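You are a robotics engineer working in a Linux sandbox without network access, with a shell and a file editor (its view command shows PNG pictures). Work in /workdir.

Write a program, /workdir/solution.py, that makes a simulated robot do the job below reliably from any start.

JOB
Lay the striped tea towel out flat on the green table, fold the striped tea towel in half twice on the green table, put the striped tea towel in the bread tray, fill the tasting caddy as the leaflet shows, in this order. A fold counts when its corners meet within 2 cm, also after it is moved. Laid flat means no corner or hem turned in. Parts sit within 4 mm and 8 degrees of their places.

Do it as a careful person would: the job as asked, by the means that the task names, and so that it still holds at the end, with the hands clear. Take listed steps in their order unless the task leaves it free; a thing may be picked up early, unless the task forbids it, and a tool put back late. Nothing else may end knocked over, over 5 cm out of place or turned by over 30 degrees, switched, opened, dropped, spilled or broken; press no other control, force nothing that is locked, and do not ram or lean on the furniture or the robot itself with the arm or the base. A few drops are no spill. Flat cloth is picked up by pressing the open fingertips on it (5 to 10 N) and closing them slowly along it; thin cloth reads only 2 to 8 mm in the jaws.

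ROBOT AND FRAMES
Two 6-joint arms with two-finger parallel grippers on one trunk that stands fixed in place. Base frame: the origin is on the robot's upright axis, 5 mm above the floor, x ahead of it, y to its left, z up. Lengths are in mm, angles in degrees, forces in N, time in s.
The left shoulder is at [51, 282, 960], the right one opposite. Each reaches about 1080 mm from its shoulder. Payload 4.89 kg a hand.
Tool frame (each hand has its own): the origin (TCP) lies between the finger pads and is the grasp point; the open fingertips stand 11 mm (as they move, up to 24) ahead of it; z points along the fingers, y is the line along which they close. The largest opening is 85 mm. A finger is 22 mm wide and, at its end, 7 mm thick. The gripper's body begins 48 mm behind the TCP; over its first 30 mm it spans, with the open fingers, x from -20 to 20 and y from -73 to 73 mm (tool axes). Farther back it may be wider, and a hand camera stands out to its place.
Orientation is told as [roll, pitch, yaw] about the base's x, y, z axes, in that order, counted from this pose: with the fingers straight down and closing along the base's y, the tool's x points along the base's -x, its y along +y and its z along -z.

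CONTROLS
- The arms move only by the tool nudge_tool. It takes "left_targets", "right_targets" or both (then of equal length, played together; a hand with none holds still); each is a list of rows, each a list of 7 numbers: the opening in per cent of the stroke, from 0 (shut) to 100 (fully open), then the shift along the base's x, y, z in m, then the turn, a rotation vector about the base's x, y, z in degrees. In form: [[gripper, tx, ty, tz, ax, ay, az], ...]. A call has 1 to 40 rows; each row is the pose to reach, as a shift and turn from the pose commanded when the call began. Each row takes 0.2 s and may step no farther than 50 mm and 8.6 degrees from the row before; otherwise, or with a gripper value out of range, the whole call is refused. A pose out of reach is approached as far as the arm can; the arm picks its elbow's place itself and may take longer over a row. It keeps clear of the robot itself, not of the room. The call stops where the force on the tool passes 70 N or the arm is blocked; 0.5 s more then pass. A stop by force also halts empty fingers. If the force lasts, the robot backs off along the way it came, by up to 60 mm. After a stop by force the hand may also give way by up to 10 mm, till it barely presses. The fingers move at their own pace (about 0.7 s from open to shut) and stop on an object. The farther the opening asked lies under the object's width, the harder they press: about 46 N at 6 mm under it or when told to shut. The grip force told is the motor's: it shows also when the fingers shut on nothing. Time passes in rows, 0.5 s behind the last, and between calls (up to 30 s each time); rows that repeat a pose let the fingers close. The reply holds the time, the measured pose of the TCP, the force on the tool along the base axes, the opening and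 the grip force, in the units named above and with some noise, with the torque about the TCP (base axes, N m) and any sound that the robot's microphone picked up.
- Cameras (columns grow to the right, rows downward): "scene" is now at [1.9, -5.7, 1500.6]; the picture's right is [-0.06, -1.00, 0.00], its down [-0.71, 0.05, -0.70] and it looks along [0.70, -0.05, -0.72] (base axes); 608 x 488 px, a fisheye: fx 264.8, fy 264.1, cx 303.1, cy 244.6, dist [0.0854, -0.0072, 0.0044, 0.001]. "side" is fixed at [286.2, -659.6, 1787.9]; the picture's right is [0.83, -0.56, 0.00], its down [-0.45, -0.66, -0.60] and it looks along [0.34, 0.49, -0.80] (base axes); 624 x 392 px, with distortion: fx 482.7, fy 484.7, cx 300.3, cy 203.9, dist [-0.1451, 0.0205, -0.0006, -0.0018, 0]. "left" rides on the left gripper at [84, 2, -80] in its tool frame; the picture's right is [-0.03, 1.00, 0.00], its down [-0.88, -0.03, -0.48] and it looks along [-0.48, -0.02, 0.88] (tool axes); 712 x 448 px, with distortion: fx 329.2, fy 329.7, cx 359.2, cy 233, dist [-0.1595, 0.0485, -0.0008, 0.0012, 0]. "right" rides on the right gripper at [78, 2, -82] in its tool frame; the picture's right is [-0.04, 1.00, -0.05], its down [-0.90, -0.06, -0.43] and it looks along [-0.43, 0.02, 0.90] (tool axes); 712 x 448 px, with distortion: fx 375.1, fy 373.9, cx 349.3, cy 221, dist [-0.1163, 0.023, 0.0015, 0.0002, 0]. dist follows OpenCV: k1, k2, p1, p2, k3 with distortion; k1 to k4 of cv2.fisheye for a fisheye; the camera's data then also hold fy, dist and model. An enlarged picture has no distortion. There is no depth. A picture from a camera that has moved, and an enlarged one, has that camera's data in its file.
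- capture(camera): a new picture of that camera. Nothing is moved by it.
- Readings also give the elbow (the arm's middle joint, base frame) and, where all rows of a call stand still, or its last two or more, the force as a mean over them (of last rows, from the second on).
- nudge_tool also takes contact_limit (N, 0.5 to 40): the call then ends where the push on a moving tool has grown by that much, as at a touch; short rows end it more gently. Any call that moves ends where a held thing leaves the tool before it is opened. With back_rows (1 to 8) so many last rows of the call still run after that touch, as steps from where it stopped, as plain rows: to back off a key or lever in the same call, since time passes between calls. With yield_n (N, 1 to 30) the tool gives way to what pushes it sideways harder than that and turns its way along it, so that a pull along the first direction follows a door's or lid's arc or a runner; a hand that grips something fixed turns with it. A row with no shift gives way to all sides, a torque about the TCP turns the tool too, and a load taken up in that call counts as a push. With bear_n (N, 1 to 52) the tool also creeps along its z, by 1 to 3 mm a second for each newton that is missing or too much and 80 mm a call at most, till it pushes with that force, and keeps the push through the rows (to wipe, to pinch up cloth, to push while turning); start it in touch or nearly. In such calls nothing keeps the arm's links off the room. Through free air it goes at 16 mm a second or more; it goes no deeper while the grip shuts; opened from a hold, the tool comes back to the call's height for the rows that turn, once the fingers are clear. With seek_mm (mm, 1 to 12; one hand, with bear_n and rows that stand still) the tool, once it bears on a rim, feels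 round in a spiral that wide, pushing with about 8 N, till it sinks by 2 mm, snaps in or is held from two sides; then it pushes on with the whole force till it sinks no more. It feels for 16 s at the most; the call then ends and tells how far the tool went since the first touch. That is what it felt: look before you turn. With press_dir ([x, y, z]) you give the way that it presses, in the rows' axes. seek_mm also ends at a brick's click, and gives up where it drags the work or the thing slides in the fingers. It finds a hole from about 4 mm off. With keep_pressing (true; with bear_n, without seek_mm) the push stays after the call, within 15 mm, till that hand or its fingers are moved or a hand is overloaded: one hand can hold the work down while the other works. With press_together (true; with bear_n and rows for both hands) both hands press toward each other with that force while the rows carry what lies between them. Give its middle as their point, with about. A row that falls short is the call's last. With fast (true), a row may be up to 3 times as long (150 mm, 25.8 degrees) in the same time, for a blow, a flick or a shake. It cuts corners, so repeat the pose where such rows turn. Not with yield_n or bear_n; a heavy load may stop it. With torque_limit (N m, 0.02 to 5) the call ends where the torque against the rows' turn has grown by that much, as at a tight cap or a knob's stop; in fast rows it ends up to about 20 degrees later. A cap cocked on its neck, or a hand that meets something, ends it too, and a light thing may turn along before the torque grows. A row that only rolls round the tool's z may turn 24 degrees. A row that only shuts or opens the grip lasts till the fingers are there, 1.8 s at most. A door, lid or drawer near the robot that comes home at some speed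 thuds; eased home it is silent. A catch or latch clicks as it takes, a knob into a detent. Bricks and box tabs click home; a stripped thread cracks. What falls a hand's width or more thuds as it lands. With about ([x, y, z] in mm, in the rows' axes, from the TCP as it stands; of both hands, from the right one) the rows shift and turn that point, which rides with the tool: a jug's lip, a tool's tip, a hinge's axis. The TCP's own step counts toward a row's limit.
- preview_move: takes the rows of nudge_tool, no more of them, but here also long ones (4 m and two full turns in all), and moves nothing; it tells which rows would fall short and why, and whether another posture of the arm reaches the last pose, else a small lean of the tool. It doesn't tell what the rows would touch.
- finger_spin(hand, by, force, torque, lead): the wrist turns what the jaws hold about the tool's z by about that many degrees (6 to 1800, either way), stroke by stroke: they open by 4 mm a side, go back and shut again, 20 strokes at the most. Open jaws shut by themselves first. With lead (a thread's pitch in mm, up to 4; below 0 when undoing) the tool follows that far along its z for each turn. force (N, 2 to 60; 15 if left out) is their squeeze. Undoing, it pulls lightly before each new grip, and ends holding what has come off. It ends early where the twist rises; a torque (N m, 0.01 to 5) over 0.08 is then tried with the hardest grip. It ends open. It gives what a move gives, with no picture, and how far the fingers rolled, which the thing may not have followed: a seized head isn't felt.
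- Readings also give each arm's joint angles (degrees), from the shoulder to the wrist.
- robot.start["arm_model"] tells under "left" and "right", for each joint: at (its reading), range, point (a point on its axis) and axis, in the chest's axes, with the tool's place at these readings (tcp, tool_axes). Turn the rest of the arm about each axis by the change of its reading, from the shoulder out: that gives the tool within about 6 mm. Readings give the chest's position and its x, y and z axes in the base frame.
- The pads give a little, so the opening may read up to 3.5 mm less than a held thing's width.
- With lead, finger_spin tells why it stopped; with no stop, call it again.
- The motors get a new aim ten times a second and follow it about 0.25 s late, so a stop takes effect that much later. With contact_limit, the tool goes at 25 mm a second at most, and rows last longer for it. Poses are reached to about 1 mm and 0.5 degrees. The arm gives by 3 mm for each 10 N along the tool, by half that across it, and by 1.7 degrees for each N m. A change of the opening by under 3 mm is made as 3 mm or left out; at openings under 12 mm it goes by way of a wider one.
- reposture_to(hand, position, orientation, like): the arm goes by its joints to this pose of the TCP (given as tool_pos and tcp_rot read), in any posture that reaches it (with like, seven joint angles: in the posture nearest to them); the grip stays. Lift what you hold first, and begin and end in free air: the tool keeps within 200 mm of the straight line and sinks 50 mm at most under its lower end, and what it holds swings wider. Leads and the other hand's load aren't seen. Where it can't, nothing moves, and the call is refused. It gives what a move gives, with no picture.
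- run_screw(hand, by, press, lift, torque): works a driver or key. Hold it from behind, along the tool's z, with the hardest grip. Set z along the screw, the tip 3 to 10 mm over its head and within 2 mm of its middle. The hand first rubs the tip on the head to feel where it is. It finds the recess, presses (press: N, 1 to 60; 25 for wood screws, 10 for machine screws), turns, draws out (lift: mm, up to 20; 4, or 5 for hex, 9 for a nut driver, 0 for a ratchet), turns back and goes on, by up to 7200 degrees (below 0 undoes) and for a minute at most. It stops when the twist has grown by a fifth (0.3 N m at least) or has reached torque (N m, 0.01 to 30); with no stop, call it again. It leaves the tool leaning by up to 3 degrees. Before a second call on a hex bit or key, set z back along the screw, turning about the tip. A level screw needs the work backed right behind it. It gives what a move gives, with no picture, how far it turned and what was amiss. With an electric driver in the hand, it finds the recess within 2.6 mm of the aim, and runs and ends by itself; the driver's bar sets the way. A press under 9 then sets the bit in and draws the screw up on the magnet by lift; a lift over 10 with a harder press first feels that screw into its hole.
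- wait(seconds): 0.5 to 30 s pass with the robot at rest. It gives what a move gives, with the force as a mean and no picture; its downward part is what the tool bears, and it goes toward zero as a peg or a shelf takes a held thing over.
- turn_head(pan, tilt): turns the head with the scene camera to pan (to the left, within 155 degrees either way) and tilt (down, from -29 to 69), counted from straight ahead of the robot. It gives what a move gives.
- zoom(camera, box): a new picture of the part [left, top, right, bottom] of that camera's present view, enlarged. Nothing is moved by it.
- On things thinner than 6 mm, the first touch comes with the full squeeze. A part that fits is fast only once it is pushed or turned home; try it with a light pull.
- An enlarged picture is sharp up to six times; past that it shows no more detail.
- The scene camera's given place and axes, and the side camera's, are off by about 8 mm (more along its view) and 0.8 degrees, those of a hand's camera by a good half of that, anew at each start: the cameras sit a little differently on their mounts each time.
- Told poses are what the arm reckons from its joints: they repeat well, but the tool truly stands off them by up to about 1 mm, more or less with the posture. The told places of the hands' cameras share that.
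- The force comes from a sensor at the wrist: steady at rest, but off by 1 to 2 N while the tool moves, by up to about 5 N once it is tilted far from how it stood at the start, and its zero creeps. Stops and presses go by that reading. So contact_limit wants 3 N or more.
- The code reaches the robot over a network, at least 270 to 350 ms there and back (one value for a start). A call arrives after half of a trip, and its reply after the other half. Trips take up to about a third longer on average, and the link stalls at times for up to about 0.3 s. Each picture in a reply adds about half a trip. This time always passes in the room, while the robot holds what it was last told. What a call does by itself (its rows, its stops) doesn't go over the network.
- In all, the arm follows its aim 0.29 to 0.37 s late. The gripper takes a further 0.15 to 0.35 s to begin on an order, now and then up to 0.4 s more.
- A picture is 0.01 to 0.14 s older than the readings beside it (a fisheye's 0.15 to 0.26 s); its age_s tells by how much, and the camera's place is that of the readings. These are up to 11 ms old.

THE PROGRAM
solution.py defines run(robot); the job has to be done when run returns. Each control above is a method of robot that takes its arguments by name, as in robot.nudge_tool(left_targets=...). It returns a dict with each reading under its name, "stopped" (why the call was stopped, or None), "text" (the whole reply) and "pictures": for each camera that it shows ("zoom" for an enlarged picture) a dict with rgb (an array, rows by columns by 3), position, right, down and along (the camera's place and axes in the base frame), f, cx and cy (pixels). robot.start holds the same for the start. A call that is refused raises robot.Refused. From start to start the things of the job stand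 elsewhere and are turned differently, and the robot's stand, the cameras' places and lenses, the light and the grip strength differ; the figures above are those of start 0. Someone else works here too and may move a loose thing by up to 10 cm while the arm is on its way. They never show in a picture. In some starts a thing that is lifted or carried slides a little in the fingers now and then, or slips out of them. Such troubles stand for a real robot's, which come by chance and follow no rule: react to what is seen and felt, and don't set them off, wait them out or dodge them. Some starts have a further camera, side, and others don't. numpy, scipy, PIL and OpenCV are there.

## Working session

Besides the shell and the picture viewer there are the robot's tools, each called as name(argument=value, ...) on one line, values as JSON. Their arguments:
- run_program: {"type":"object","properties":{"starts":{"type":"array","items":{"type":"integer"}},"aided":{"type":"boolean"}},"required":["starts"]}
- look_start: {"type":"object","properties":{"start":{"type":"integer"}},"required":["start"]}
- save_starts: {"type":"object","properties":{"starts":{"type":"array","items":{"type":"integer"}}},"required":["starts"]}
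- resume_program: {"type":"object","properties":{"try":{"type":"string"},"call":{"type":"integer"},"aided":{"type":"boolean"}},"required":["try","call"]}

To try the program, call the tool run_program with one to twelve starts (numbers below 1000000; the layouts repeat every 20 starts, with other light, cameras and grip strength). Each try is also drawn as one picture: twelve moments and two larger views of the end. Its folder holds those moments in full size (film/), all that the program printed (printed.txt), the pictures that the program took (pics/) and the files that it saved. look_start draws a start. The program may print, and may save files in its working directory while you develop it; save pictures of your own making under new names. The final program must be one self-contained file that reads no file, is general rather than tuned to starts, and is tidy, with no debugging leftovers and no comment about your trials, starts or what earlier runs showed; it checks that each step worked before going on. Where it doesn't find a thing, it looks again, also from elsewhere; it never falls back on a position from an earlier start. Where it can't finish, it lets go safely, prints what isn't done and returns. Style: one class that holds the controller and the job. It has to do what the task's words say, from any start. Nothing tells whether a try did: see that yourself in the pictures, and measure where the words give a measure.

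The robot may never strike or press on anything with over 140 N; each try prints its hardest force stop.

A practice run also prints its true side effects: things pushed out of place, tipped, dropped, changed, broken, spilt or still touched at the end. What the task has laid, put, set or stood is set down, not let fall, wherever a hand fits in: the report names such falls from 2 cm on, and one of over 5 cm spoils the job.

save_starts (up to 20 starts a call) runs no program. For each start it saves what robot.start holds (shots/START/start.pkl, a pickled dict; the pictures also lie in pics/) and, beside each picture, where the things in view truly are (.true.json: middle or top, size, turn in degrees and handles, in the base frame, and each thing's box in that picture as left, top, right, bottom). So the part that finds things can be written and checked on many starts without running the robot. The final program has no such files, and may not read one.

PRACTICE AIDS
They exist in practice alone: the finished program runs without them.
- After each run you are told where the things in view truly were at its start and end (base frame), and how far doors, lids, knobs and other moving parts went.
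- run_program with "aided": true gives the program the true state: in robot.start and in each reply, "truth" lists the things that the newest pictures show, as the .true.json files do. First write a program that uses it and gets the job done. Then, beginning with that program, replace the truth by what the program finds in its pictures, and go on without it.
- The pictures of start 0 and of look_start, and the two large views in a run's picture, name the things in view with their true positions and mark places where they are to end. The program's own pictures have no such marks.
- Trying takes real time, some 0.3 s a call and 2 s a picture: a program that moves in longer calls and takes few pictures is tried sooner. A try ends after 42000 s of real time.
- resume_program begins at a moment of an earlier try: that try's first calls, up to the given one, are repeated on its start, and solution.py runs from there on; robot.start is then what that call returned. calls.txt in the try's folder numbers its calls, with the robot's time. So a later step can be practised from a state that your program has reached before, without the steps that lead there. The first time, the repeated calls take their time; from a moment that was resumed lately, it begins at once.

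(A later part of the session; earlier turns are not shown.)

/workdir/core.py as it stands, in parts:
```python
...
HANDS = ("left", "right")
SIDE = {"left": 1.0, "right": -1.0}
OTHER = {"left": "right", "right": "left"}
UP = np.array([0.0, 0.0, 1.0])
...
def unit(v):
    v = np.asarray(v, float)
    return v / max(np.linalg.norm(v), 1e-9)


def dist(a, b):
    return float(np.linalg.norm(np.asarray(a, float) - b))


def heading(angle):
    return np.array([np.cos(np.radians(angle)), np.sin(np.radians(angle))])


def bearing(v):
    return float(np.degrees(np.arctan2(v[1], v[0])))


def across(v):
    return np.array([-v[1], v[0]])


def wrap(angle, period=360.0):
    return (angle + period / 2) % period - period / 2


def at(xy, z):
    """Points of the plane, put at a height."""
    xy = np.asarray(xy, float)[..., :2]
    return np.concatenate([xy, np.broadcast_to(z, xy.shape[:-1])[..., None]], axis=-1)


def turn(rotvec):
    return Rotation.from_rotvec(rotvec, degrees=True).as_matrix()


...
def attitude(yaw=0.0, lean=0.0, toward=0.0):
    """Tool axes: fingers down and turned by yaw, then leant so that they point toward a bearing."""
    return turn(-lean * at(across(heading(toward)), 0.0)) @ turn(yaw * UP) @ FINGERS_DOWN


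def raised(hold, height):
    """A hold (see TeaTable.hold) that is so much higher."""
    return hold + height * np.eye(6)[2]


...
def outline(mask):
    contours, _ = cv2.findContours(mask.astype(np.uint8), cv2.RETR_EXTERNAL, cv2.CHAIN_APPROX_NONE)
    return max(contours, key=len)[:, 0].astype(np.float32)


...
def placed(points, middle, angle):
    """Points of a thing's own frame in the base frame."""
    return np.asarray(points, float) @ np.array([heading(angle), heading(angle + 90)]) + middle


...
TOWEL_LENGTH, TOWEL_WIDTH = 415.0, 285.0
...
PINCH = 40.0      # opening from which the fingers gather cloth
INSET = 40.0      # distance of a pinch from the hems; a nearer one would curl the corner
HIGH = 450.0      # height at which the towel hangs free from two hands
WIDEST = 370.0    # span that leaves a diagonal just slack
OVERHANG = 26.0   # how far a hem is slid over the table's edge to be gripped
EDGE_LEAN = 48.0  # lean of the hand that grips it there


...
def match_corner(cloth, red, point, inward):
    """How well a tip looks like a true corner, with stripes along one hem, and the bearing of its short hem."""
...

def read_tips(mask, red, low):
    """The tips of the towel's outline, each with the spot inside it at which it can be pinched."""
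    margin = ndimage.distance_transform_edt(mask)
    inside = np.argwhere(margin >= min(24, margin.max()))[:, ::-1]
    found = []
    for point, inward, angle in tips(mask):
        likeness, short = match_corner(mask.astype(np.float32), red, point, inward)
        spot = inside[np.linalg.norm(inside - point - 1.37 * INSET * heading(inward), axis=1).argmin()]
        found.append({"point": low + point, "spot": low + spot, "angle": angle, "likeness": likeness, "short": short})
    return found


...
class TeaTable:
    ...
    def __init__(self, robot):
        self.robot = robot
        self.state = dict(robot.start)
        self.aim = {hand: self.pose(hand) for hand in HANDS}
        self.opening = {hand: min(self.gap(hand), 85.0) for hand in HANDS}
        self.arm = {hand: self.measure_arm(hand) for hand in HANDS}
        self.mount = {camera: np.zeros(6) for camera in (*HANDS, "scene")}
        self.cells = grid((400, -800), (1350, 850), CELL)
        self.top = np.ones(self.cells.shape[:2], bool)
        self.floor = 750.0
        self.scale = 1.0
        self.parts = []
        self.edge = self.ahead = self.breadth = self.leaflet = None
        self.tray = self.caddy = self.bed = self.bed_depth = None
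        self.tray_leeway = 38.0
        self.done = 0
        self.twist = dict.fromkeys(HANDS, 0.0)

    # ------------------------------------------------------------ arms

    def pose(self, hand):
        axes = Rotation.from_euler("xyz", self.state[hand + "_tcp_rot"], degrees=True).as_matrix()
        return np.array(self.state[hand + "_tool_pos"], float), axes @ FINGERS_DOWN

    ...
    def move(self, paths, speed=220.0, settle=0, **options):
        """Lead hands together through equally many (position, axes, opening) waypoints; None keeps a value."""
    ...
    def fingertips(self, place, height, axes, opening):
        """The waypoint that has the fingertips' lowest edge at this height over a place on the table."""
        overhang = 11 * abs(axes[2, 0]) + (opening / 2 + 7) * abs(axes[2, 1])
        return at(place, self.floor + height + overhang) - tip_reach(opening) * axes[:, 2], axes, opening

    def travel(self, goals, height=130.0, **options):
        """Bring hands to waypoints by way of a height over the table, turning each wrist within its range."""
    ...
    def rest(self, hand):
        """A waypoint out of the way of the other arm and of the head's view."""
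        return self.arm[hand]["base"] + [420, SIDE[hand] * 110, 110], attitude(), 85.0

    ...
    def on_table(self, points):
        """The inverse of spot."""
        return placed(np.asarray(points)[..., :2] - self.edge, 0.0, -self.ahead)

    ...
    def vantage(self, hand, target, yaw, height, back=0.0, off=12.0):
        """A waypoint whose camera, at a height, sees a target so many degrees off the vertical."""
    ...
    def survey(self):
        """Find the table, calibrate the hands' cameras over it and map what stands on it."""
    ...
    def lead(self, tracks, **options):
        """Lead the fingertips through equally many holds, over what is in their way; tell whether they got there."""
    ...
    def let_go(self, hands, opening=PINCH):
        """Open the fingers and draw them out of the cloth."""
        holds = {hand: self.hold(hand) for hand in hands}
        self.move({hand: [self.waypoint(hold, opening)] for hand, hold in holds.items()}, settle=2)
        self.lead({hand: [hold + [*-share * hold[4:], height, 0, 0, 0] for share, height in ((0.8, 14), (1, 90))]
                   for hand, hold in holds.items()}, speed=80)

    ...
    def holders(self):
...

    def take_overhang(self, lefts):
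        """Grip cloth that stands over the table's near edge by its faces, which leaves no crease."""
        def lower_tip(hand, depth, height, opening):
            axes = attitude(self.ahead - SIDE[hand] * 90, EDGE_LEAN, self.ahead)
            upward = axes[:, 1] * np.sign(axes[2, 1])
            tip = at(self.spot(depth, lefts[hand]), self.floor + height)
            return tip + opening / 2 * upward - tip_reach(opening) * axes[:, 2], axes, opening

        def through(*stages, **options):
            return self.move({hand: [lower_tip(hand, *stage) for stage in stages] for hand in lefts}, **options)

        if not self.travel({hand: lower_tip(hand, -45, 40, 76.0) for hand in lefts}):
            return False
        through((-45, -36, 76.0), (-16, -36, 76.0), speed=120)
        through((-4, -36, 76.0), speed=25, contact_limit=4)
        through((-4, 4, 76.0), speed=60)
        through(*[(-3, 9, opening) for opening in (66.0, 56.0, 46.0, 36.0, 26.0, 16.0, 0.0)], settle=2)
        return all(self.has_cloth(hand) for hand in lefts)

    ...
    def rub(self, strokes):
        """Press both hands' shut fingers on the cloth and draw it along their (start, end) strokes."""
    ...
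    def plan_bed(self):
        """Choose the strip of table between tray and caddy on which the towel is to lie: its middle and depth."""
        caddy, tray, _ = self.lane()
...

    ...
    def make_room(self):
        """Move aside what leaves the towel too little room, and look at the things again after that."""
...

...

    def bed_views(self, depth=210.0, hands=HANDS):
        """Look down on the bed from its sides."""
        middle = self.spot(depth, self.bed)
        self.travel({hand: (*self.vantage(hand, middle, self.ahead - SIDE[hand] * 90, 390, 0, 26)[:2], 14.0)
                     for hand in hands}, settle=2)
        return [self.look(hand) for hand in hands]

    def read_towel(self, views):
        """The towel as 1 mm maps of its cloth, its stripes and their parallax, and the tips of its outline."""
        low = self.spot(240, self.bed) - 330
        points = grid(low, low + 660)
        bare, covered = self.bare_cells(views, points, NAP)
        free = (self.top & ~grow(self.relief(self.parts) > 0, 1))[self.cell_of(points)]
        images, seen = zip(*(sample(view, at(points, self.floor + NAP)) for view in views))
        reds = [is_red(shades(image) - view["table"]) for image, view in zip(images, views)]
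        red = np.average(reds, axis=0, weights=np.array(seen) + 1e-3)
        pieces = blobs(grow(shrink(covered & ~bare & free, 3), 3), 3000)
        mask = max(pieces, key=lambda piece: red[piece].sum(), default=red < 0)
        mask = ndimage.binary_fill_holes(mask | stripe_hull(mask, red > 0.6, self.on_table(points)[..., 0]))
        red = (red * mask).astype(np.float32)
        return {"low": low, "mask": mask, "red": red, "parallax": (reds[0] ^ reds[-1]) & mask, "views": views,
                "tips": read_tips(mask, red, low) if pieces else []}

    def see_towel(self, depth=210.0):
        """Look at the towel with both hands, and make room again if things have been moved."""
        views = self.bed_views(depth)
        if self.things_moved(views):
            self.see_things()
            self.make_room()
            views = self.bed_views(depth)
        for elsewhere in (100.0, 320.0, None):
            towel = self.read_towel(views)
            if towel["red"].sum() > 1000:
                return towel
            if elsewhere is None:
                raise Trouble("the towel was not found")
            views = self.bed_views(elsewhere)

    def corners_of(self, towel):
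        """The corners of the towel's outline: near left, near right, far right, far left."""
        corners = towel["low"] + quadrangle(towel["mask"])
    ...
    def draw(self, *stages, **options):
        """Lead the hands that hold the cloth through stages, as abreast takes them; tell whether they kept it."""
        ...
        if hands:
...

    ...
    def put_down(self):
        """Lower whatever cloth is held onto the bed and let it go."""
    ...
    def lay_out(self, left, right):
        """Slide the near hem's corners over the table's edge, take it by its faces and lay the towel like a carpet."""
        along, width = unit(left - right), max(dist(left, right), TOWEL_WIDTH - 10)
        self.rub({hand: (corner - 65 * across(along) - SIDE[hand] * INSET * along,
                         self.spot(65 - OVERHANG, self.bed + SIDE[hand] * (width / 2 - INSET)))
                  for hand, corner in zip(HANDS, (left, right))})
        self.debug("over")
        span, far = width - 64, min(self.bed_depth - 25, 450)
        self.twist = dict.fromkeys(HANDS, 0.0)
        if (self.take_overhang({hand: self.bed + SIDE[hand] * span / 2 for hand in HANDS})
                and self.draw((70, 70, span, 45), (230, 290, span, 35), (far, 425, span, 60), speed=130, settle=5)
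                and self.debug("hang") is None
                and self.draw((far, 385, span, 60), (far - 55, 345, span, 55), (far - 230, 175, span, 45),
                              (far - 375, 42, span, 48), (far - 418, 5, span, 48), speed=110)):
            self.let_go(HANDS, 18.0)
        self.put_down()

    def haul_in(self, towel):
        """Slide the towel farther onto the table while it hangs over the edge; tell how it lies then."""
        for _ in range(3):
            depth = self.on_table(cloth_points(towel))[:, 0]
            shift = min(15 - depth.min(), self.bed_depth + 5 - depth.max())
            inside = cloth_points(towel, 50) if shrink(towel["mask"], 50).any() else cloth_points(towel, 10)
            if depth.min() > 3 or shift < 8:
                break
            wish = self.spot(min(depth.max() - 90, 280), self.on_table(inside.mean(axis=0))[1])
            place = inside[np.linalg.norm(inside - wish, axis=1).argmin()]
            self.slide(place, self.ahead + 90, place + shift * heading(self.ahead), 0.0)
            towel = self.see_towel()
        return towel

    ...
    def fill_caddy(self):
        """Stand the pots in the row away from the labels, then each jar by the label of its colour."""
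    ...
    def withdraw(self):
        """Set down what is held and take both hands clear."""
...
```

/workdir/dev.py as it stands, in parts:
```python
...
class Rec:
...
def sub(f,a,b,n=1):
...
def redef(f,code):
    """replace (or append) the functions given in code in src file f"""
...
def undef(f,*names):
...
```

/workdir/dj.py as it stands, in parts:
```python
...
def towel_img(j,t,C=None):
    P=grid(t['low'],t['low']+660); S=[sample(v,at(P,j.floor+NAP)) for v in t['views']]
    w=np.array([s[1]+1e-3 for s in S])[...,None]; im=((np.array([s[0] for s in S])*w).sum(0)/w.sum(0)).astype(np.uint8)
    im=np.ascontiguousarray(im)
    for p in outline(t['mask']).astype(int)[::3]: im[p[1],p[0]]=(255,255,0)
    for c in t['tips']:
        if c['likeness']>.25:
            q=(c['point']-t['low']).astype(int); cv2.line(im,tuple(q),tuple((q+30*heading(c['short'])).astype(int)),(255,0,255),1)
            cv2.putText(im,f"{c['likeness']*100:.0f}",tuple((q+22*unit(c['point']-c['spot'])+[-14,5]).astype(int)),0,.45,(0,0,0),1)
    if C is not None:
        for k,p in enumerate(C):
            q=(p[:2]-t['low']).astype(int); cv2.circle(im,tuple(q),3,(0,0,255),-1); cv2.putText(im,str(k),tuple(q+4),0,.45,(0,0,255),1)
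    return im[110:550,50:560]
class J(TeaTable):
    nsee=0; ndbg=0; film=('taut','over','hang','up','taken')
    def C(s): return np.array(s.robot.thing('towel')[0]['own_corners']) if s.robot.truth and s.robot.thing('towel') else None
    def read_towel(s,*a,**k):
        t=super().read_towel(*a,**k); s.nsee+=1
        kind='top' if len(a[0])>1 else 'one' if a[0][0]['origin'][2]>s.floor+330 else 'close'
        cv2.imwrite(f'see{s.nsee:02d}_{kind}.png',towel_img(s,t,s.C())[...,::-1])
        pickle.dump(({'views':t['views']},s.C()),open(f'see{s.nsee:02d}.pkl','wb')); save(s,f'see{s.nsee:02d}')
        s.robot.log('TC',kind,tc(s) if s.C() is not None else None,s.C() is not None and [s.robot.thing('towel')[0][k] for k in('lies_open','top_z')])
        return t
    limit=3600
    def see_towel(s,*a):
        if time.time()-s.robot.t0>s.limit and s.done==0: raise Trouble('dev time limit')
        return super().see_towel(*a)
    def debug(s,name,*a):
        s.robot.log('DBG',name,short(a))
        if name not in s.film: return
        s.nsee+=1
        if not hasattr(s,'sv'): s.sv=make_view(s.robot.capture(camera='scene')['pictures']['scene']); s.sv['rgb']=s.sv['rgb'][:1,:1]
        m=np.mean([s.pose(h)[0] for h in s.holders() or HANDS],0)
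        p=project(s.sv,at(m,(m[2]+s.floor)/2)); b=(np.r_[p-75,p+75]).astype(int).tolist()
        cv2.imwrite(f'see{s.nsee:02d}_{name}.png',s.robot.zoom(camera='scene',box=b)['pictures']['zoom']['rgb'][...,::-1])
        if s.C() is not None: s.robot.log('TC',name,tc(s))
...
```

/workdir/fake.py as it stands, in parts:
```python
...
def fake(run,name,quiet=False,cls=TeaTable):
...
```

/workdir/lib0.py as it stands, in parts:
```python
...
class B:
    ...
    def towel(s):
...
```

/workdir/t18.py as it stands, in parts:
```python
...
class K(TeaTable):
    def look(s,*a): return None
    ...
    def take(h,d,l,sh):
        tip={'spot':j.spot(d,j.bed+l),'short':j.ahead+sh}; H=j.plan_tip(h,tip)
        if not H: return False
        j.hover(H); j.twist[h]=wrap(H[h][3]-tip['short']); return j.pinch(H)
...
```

View /workdir/v/a.png

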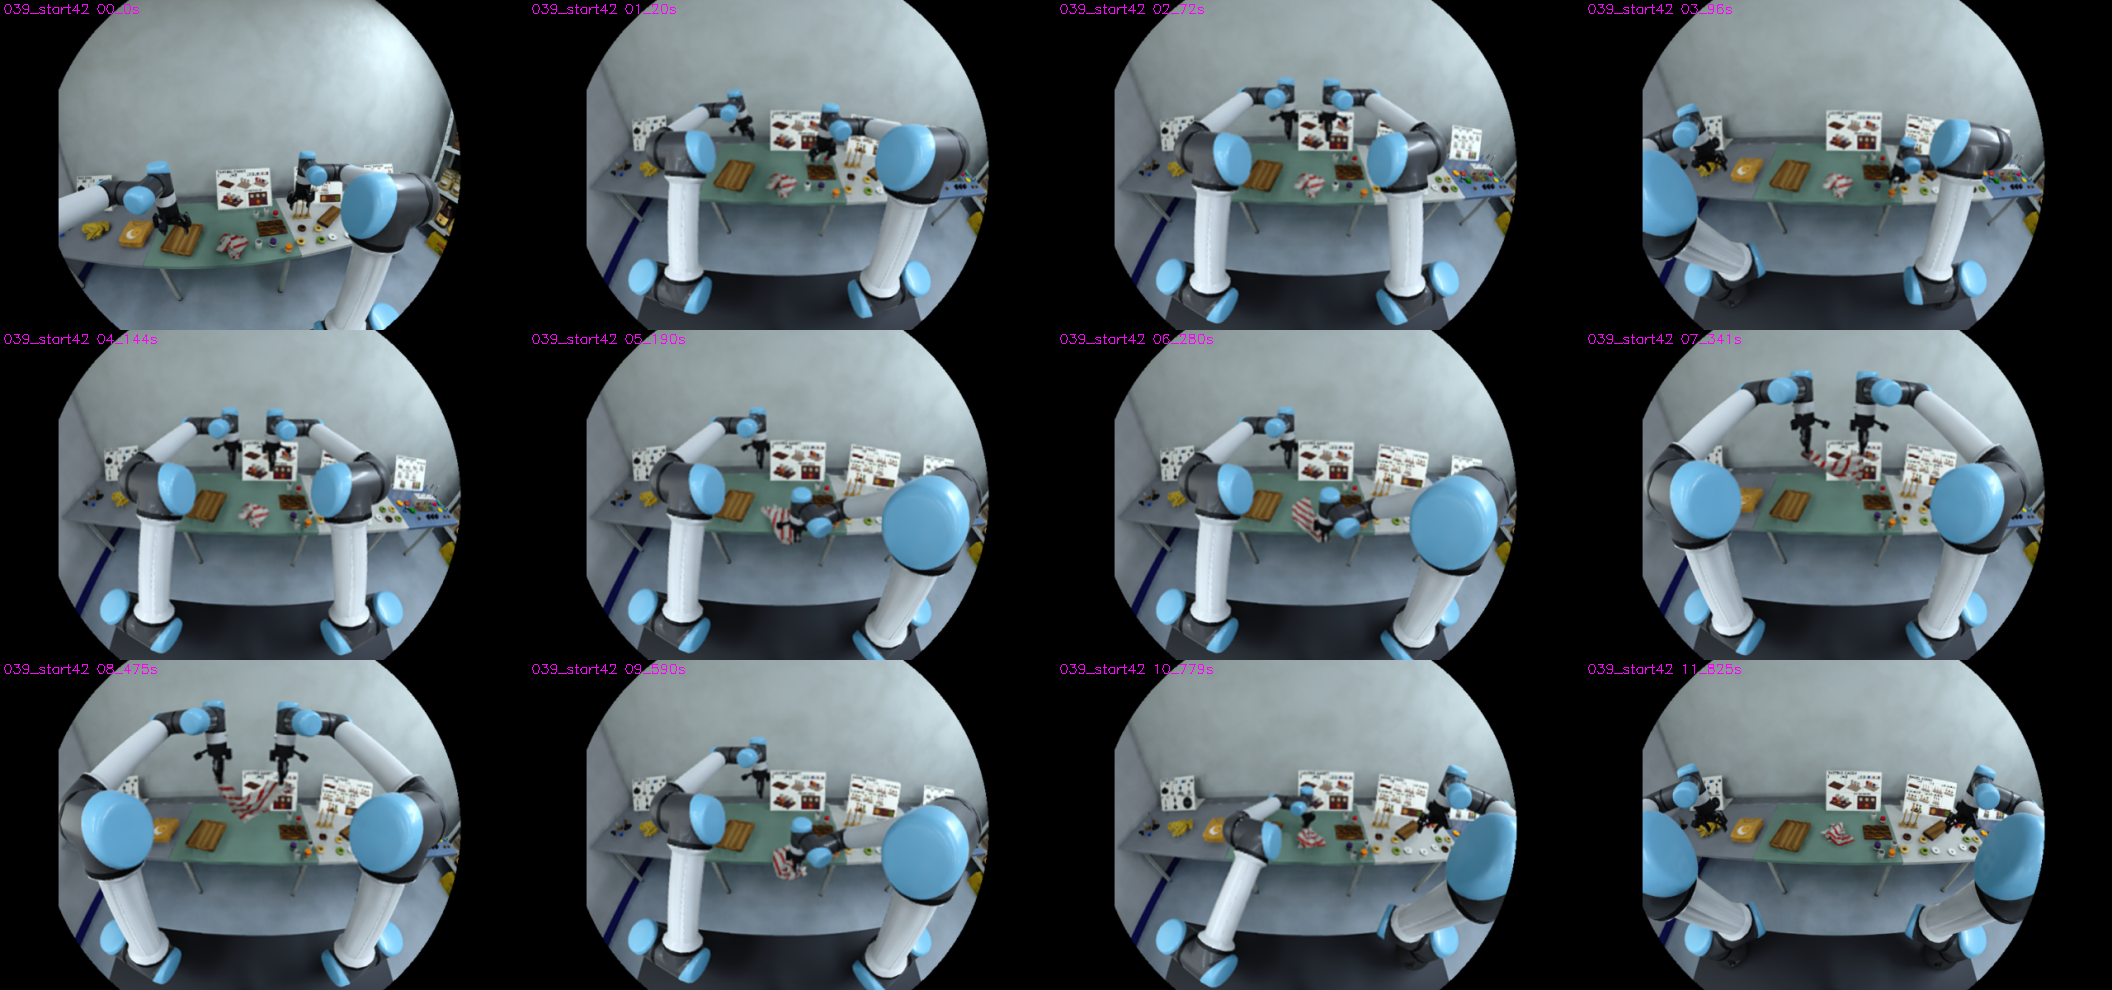

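```bash
cd /workdir && cp -r src src_039 && cat > e.py <<'EOF'
from dev import *
sub('d_','''INSET = 40.0      # distance of a pinch from the hems; a nearer one would curl the corner
HIGH = 450.0      # height at which the towel hangs free from two hands
WIDEST = 370.0    # span that leaves a diagonal just slack
OVERHANG = 26.0   # how far a hem is slid over the table's edge to be gripped
''','''HIGH = 450.0      # height at which the towel hangs free from two hands
WIDEST = 405.0    # span that leaves a diagonal just slack
OVERHANG = 26.0   # how far a hem is slid over the table's edge to be gripped
TIP_OVERHANG = 35.0  # the same for a corner
''')
redef('d_','''
def read_tips(mask, red, low):
    """The tips of the towel's outline, each with the bearings of the cloth behind it and of its short hem."""
    cloth, found = np.argwhere(mask)[:, ::-1], []
    for point, inward, angle in tips(mask):
        likeness, short = match_corner(mask.astype(np.float32), red, point, inward)
        behind = cloth[np.linalg.norm(cloth - point, axis=1) < 55].mean(axis=0)
        found.append({"point": low + point, "inward": bearing(behind - point), "angle": angle,
                      "likeness": likeness, "short": short})
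    return found
''')
sub('q_','''    def take_overhang(self, lefts):
        """Grip cloth that stands over the table's near edge by its faces, which leaves no crease."""''','''    def take_overhang(self, lefts, facing=-90):
        """Grip cloth that stands over the table's near edge by its faces, which leaves no crease."""''')
sub('q_','attitude(self.ahead - SIDE[hand] * 90, EDGE_LEAN, self.ahead)','attitude(self.ahead + SIDE[hand] * facing, EDGE_LEAN, self.ahead)')
redef('q_','''
    def slide(self, hand, middle, yaw, goal, spin, opening=85.0):
        """Press a hand's open fingertips on the towel, and slide and turn it; a hand that holds it goes along."""
        if not self.travel({hand: self.fingertips(middle, 22, attitude(yaw), opening)}):
            return False
        self.move({hand: [(None, None, None)]}, settle=6, bear_n=8, press_dir=[0, 0, -1])
        position, axes = self.aim[hand][0] - 2.5 * UP, self.aim[hand][1]
        shift = at(goal - middle, 0.0)
        paths = {other: [(None, None, None), (self.aim[other][0] + shift, None, None)] for other in self.holders()}
        self.move({**paths, hand: [(position, axes, None), (position + shift, turn(spin * UP) @ axes, None)]}, speed=60)
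        return self.move({hand: [(self.aim[hand][0] + 60 * UP, None, None)]}, speed=120)

    def slide_towel(self, middle, direction, goal, spin):
        """Slide and turn the towel with the left hand's fingertips, set in a line along a direction."""
        outward = self.outward("left", middle)
        self.travel({"right": self.rest("right")})
        self.slide("left", middle, wrap(direction + 90 + spin / 2 - outward, 180) + outward - spin / 2, goal, spin)
''')
sub('s_','self.slide(','self.slide_towel(',0)
sub('r_','self.slide(','self.slide_towel(',0)
undef('r_','plan_tip')
redef('r_','''
    def bed_views(self, depth=210.0, hands=HANDS):
        """Look down on the bed from its sides; a hand that looks alone stands so that its fingers hide little."""
        middle, (height, off) = self.spot(depth, self.bed), (390, 26) if len(hands) > 1 else (400, 8)
        self.travel({hand: (*self.vantage(hand, middle, self.ahead - SIDE[hand] * 90, height, 0, off)[:2], 14.0)
                     for hand in hands}, settle=2)
        return [self.look(hand) for hand in hands]

    def take_tip(self, hand, tip):
        """Slide a tip of the towel over the table's edge and grip it; tell whether the hand holds it."""
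        spot, yaw = tip["point"] + 54 * heading(tip["inward"]), self.ahead + SIDE[hand] * 90
        spin = np.clip(wrap(self.ahead - tip["inward"]), -50, 50)
        left = np.clip(self.on_table(spot)[1], self.bed - 70, self.bed + 70)
        goal = self.spot(-TIP_OVERHANG, left) + 54 * heading(tip["inward"] + spin)
        self.twist[hand] = SIDE[hand] * 90 - np.copysign(90, wrap(tip["short"] - tip["inward"]))
        return self.slide(hand, spot, yaw - spin, goal, spin, 24.0) and self.take_overhang({hand: left}, 90)

    def abreast(self, hand, depth, height, span, lean=(0.0, 0.0)):
        """The hold of one of two hands that are side by side over the bed; they lean ahead and toward each other."""
        return np.array([*self.spot(depth, self.bed + SIDE[hand] * span / 2), height, self.ahead + self.facing[hand],
                         *placed([lean[0], -SIDE[hand] * lean[1]], 0.0, self.ahead)])

    def lift_abreast(self, by_hem):
        """Lift the towel with both hands and bring them side by side, turned for a hem or for a ridge between them."""
        self.facing = {hand: by_hem * wrap(self.twist[hand] - SIDE[hand] * 80) for hand in HANDS}
        tracks = {hand: [raised(self.hold(hand), max(120 - self.hold(hand)[2], 0))] for hand in HANDS}
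        middle, line = (tracks["left"][0] + tracks["right"][0])[:2] / 2, (tracks["left"][0] - tracks["right"][0])[:2]
        for share, hand in itertools.product(np.linspace(0.25, 1, 4), HANDS):
            span = min(np.linalg.norm(line), WIDEST) - 25
            hold = tracks[hand][0] + share * (self.abreast(hand, 70, HIGH, span, (0, 40)) - tracks[hand][0])
            hold[:2] = (middle + share * (self.spot(70, self.bed) - middle)
                        + SIDE[hand] * span / 2 * heading(bearing(line) + share * wrap(self.ahead + 90 - bearing(line))))
            tracks[hand].append(hold)
        self.lead(tracks, speed=180, settle=2)

    def stretch(self):
        """Draw the hands apart until the cloth is taut, though not along a whole diagonal; tell their distance."""
        if len(self.holders()) < 2 or not self.draw((70, HIGH, WIDEST, (0, 40)), speed=15, contact_limit=3.5):
            return 0.0
        span = dist(*(self.hold(hand)[:2] for hand in HANDS)) - 8
        self.debug("taut", span, self.twist)
        return span

    def pull_over_edge(self, span, depth):
        """Let the towel hang before the table and draw it on over the edge, which smooths it, up to a depth."""
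        return (self.draw(*[(*stage, span, (0, 40)) for stage in ((70, HIGH), (-70, HIGH - 30), (-60, 150))], speed=160)
                and self.draw((30, 110, min(span, 370), (0, 35)), (depth - 30, 70, min(span, 330), (0, 25)),
                              (depth, 20, min(span, 280), (0, 20)), speed=120))

    def trail(self, hand):
        """Let the towel hang from one hand and lower it away from the robot, so that its lowest corner trails."""
        self.facing[hand] = -SIDE[hand] * 90
        self.lead({hand: [raised(self.hold(hand), 200) + [*80 * heading(self.ahead), 0, 0, 0, 0]]}, speed=150)
        return (self.draw((100, 520, 0), (20, 520, 0), speed=160, settle=4) and self.debug("hang") is None
                and self.draw((min(self.bed_depth - 60, 370), 170, 0), speed=120))

    def fetch_corner(self, hand, beside):
        """Let the free hand take the corner beside the one that is held, or else the nearest; tell whether it has."""
        held = self.hold(OTHER[hand])[:2]

        def merit(tip):
            if not beside:
                return tip["likeness"] - self.on_table(tip["point"])[0] / 150
            return (tip["likeness"] + 0.4 * unit(held - tip["point"]) @ heading(tip["short"])
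                    - abs(dist(held, tip["point"]) - 240) / 300)

        for _ in range(2):
            tips = [tip for tip in self.read_towel(self.bed_views(90.0, [hand]))["tips"]
                    if (held - tip["point"]) @ heading(self.ahead) > 110 and abs(wrap(tip["inward"] - self.ahead)) < 75]
            if not tips:
                return False
            if self.take_tip(hand, max(tips, key=merit)):
                return True
        return False

    def unfurl(self, towel):
        """Work from any tip to the corners of a short hem, and lay the towel down with the other one in front.

        Hung from one hand, the towel's lowest point is a corner. Spread between this and the first
        grip, the corner beside it hangs free.
        """
        tip = max(towel["tips"], key=lambda t: t["likeness"] - abs(wrap(t["inward"] - self.ahead)) / 150)
        keeper = "left" if self.on_table(tip["point"])[1] > self.bed else "right"
        self.travel({OTHER[keeper]: self.rest(OTHER[keeper])})
        if self.take_tip(keeper, tip) and self.trail(keeper):
            for beside in (False, True, True, True, True):
                if not self.fetch_corner(OTHER[keeper], beside) or len(self.holders()) < 2:
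                    break
                self.debug("took")
                self.lift_abreast(beside)
                span = self.stretch()
                if beside and abs(span - (TOWEL_WIDTH - 50)) < 35:
                    self.pull_over_edge(span, min(self.bed_depth - 35, TOWEL_LENGTH - 10))
                    break
                if not span or not self.pull_over_edge(span, 310):
                    break
                self.let_go([keeper])
                keeper = OTHER[keeper]
        self.put_down()
''')
sub('r_','''self.rub({hand: (corner - 65 * across(along) - SIDE[hand] * INSET * along,
                         self.spot(65 - OVERHANG, self.bed + SIDE[hand] * (width / 2 - INSET)))''','''self.rub({hand: (corner - 65 * across(along) - SIDE[hand] * 40 * along,
                         self.spot(65 - OVERHANG, self.bed + SIDE[hand] * (width / 2 - 40)))''')
sub('r_','''        self.twist = dict.fromkeys(HANDS, 0.0)
        if (self.take_overhang({hand: self.bed + SIDE[hand] * span / 2 for hand in HANDS})
                and self.draw((70, 70, span, 45), (230, 290, span, 35), (far, 425, span, 60), speed=130, settle=5)
                and self.debug("hang") is None
                and self.draw((far, 385, span, 60), (far - 55, 345, span, 55), (far - 230, 175, span, 45),
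                              (far - 375, 42, span, 48), (far - 418, 5, span, 48), speed=110)):
''','''        up, down = ([(depth, height, span, (lean, 0)) for depth, height, lean in stages] for stages in (
            [(70, 70, 45), (230, 290, 35), (far, 425, 60)],
            [(far, 385, 60), (far - 55, 345, 55), (far - 230, 175, 45), (far - 375, 42, 48), (far - 418, 5, 48)]))
        self.facing = {hand: -SIDE[hand] * 90 for hand in HANDS}
        if (self.take_overhang({hand: self.bed + SIDE[hand] * span / 2 for hand in HANDS})
                and self.draw(*up, speed=130, settle=5) and self.debug("hang") is None and self.draw(*down, speed=110)):
''')
sub('m_','''        self.twist = dict.fromkeys(HANDS, 0.0)
''','''        self.twist = dict.fromkeys(HANDS, 0.0)
        self.facing = dict.fromkeys(HANDS, 0.0)
''')
EOF
python3 e.py && python3 - <<'EOF'
import re
s=open('/workdir/dj.py').read()
s=s.replace("for p in outline(t['mask']).astype(int)[::3]: im[p[1],p[0]]=(255,255,0)","for p in (outline(t['mask']).astype(int)[::3] if t['mask'].any() else []): im[p[1],p[0]]=(255,255,0)")
s=s.replace("22*unit(c['point']-c['spot'])","-22*heading(c['inward'])").replace("film=('taut','over','hang','up','taken')","film=('taut','over','hang','up','taken','took')")
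open('/workdir/dj.py','w').write(s)
EOF
cat fake.py t18.py | cut -c1-240
```

```text
"""kinematic stand-in for the robot: checks rows, reach, arm gap"""
from dj import *
class Fake:
    class Refused(Exception): pass
    truth=None; n=0
    def __init__(s,quiet=False): s.start=pickle.load(open('/workdir/shots/0/start.pkl','rb')); s.quiet=quiet; s.t=0; s.bad=[]
    def log(s,*a): pass
    def nudge_tool(s,**kw):
        j=s.j; out={'stopped':None,'text':''}; P={h:(*j.aim[h],j.opening[h]) for h in HANDS}; worst=[1e3,1e3,0,0]
        hs=[h for h in HANDS if h+'_targets' in kw]
        for k in range(len(kw[hs[0]+'_targets'])):
            for h in hs:
                r=np.array(kw[h+'_targets'][k]); new=(j.aim[h][0]+r[1:4]*1000,turn(r[4:])@j.aim[h][1],r[0]*.85)
                assert dist(new[0],P[h][0])<=50 and np.linalg.norm(turn_between(P[h][1],new[1]))<=8.6
                P[h]=new; worst[0]=min(worst[0],j.slack(h,*new[:2])); worst[2]=max(worst[2],abs(j.wrist_yaw(h,*new[:2])-j.straight(h,*new[:2]))); worst[3]=max(worst[3],np.degrees(np.arccos(min(1,-new[1][2,2]))))
            worst[1]=min(worst[1],ball_gap(*(j.balls(h,*P[h]) for h in HANDS))); s.t+=.2
            if kw.get('contact_limit') and len(hs)==2 and dist(*(P[h][0]+24*P[h][1][:,2] for h in HANDS))>s.D: out['stopped']='taut'; break
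        for h in hs:
            out[h+'_tool_pos']=P[h][0]; out[h+'_tcp_rot']=Rotation.from_matrix(P[h][1]@FINGERS_DOWN).as_euler('xyz',degrees=True); out[h+'_finger_gap']=max(P[h][2],3)
        if worst[0]<2 or worst[1]<5 or worst[2]>170: s.bad.append((s.n,np.round(worst).tolist()))
        if not s.quiet: print(s.n,k+1,np.round(worst),[P[h][0].round().tolist() for h in hs])
        s.n+=1
        return out
def fake(run,name,quiet=False,cls=TeaTable):
    f=Fake(quiet); j=cls(f); f.j=j; f.D=300; return restore(j,run,name,False)
from fake import *
np.set_printoptions(precision=0,suppress=True,linewidth=200)
class K(TeaTable):
    def look(s,*a): return None
    def things_moved(s,v): return False
    def lies_in_tray(s,a): s.swing("left", s.vantage("left", s.tray[0], s.outward("left", s.tray[0]), 400, 12, 12))
    def take_packet(s,t): s.travel({'right':s.rest('right')}); s.take_overhang({'left':s.bed}); return 208
    def note_things(s,v): return False
for run in sorted(os.listdir('runs')):
    if not run.startswith('009'): continue
    j=fake(run,'see02',True,K); f=j.robot; j.plan_bed(); out=[]
    for p in j.parts: p['foot']=0
    def ck(n,r=None):
        if f.bad or r is False: out.append((n,r,f.bad[:3]))
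        f.bad=[]
    def take(h,d,l,sh):
        tip={'spot':j.spot(d,j.bed+l),'short':j.ahead+sh}; H=j.plan_tip(h,tip)
        if not H: return False
        j.hover(H); j.twist[h]=wrap(H[h][3]-tip['short']); return j.pinch(H)
    t0=time.time()
    j.see_things(); ck('things'); j.shift_tray(); ck('tray')
    for A,sh,d in (('left',135,240),('right',135,70)):
        B=OTHER[A]; j.bed_views(); ck('take',take(A,200,0,40)); ck('trail',j.trail(A)); j.bed_views(220,[B]); ck('view')
        ck('fetch',take(B,d,0,sh)); j.lift_abreast(); ck('lift'); f.D=400; s=j.stretch(); ck('pull',j.pull_over_edge(s,320))
        j.let_go([A]); j.bed_views(130,[A]); ck('view2'); ck('fetch2',take(A,140,SIDE[B]*70,0)); j.lift_abreast(); ck('lift2'); f.D=205; s=j.stretch()
        ck('pull2',j.pull_over_edge(s,min(j.bed_depth-45,390))); out.append([j.hold(h)[3:] for h in HANDS]); j.put_down(); ck('down')
    j.bed_views(); j.lay_out(j.spot(40,j.bed+140),j.spot(20,j.bed-140)); ck('lay')
    j.put_in_tray({'mask':np.ones(3)}); ck('put')
    print(run,round(j.bed),round(time.time()-t0),out)
```

```bash
cd /workdir && cat > t18.py <<'EOF'
from fake import *
np.set_printoptions(precision=0,suppress=True,linewidth=200)
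class K(TeaTable):
    def look(s,*a): return None
    def things_moved(s,v): return False
for run in sorted(os.listdir('runs')):
    if not run.startswith('039'): continue
    j=fake(run,'see03',True,K); f=j.robot; j.plan_bed(); out=[]
    def ck(n,r=None):
        if f.bad or r is False: out.append((n,r,f.bad[:3]))
        f.bad=[]
    def take(h,d,l,inw,sh): return j.take_tip(h,{'point':j.spot(d,j.bed+l),'inward':j.ahead+inw,'short':j.ahead+inw+sh})
    t0=time.time()
    for A,sh,d in (('left',45,200),('right',45,30),('left',-45,30)):
        B=OTHER[A]; f.t=0; j.bed_views(); j.travel({B:j.rest(B)}); ck('take',take(A,60,0,40,45)); ck('trail',j.trail(A)); j.bed_views(90,[B]); ck('view')
        ck('fetch',take(B,d,0,-30,sh)); j.lift_abreast(False); ck('lift'); f.D=450; s=j.stretch(); ck('pull',j.pull_over_edge(s,310))
        j.let_go([A]); j.bed_views(90,[A]); ck('view2'); ck('fetch2',take(A,80,SIDE[B]*87,SIDE[A]*20,SIDE[B]*45)); j.lift_abreast(True); ck('lift2'); f.D=245; s=j.stretch()
        ck('pull2',j.pull_over_edge(s,min(j.bed_depth-35,405))); out.append([j.hold(h)[3:] for h in HANDS]); j.put_down(); ck('down')
    j.bed_views(); j.lay_out(j.spot(40,j.bed+140),j.spot(20,j.bed-140)); ck('lay')
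    print(run,round(j.bed),round(time.time()-t0),round(f.t),out)
EOF
python3 t18.py
```

```text
039_start40 -33 9 151 [('fetch', True, [(15, [58.0, -29.0, 141.0, 0.0]), (16, [70.0, -8.0, 141.0, 0.0]), (17, [14.0, -8.0, 141.0, 18.0])]), [array([ 98.,   5., -25.]), array([-102.,    5.,   18.])], [array([-82.,   5., -25.]), array([-102.,    5.,   18.])], [array([ 98.,   5., -25.]), array([78.,  5., 18.])]]
039_start41 -27 9 151 [('fetch', True, [(15, [27.0, -34.0, 141.0, 0.0]), (16, [38.0, 0.0, 141.0, 0.0]), (17, [14.0, 1.0, 141.0, 13.0])]), [array([102.,   2., -24.]), array([-98.,  10.,  26.])], ('view', None, [(61, [126.0, 4.0, 66.0, 0.0])]), ('fetch', True, [(62, [126.0, 4.0, 84.0, 0.0])]), [array([-78.,   2., -24.]), array([-98.,  10.,  26.])], [array([102.,   2., -24.]), array([82., 10., 26.])]]
039_start42 -49 9 151 [('fetch', True, [(15, [57.0, -27.0, 140.0, 0.0]), (16, [69.0, -9.0, 140.0, 0.0]), (17, [14.0, -8.0, 140.0, 19.0])]), [array([ 99.,   6., -25.]), array([-101.,    5.,   25.])], [array([-81.,   6., -25.]), array([-101.,    5.,   25.])], [array([ 99.,   6., -25.]), array([79.,  5., 25.])]]
039_start43 -9 9 151 [('view', None, [(14, [59.0, 3.0, 60.0, 0.0])]), ('fetch', True, [(15, [30.0, -34.0, 141.0, 0.0]), (16, [41.0, -7.0, 141.0, 0.0]), (17, [14.0, -7.0, 141.0, 17.0])]), [array([ 99.,   7., -25.]), array([-101.,   10.,   26.])], [array([-81.,   7., -25.]), array([-101.,   10.,   26.])], ('view', None, [(108, [59.0, 3.0, 60.0, 0.0])]), ('fetch', True, [(109, [59.0, 3.0, 146.0, 0.0])]), [array([ 99.,   7., -25.]), array([79., 10., 25.])]]
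039_start44 -35 7 153 [('view', None, [(14, [109.0, -22.0, 61.0, 0.0])]), ('fetch', True, [(15, [84.0, -47.0, 140.0, 0.0]), (16, [97.0, -38.0, 140.0, 0.0]), (17, [14.0, -38.0, 140.0, 16.0])]), [array([ 95.,   3., -13.]), array([-105.,    2.,   24.])], [array([-85.,   3., -13.]), array([-105.,    2.,   24.])], ('view', None, [(107, [109.0, -22.0, 61.0, 0.0])]), ('fetch', True, [(108, [109.0, -22.0, 145.0, 0.0])]), [array([ 95.,   3., -13.]), array([75.,  2., 24.])]]
039_start47 -48 7 152 [('view', None, [(14, [129.0, 0.0, 67.0, 0.0])]), ('fetch', True, [(15, [84.0, -33.0, 135.0, 0.0]), (16, [96.0, -33.0, 135.0, 0.0]), (17, [14.0, -33.0, 135.0, 33.0])]), [array([ 95.,  14., -29.]), array([-105.,    2.,   24.])], [array([-85.,  14., -29.]), array([-105.,    2.,   24.])], ('view', None, [(107, [129.0, 0.0, 67.0, 0.0])]), ('fetch', True, [(108, [129.0, -2.0, 139.0, 0.0])]), [array([ 95.,  14., -29.]), array([75.,  2., 24.])]]
```

```bash
cd /workdir && cat > e.py <<'EOF'
from dev import *
sub('r_','''self.draw((100, 520, 0), (20, 520, 0), speed=160, settle=4)''','''self.draw((100, 520, 0), (20, 520, -70), speed=160, settle=4)''')
sub('r_','''self.draw((min(self.bed_depth - 60, 370), 170, 0), speed=120)''','''self.draw((340, 170, 240, (0, 25)), speed=120)''')
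sub('r_','''(depth - 30, 70, min(span, 330), (0, 25)),
                              (depth, 20, min(span, 280), (0, 20))''','''(depth - 30, 70, min(span, 330), (0, 30)),
                              (depth, 20, min(span, 280), (0, 25))''')
EOF
python3 e.py; sed -i "s/take(B,d,0,-30,sh)/take(B,d,SIDE[A]*(d*.48-45),-30,sh)/" t18.py; python3 t18.py | sed 's/\[array([^)]*), array([^)]*)\]//g'
```

```text
039_start40 -33 9 150 [, , ]
039_start41 -27 10 151 [, , ]
039_start42 -49 9 151 [, , ]
039_start43 -9 9 151 [('fetch', True, [(15, [7.0, 5.0, 144.0, 0.0])]), , , ]
039_start44 -35 7 150 [('fetch', True, [(15, [58.0, 4.0, 143.0, 0.0])]), , , ]
039_start47 -48 8 150 [, , ]
```

```bash
cd /workdir && cat > solution.py <<'EOF'
from dj import *
def run(robot):
    r=Rec(robot); j=J(r); j.limit=1000
    j.survey(); j.make_room()
    try:
        for k in range(3):
            j.unfurl(j.see_towel())
    except Trouble: j.read_towel(j.bed_views())
    j.done=3
    j.fill_caddy(); j.withdraw()
EOF
```

```text
(no output)
```

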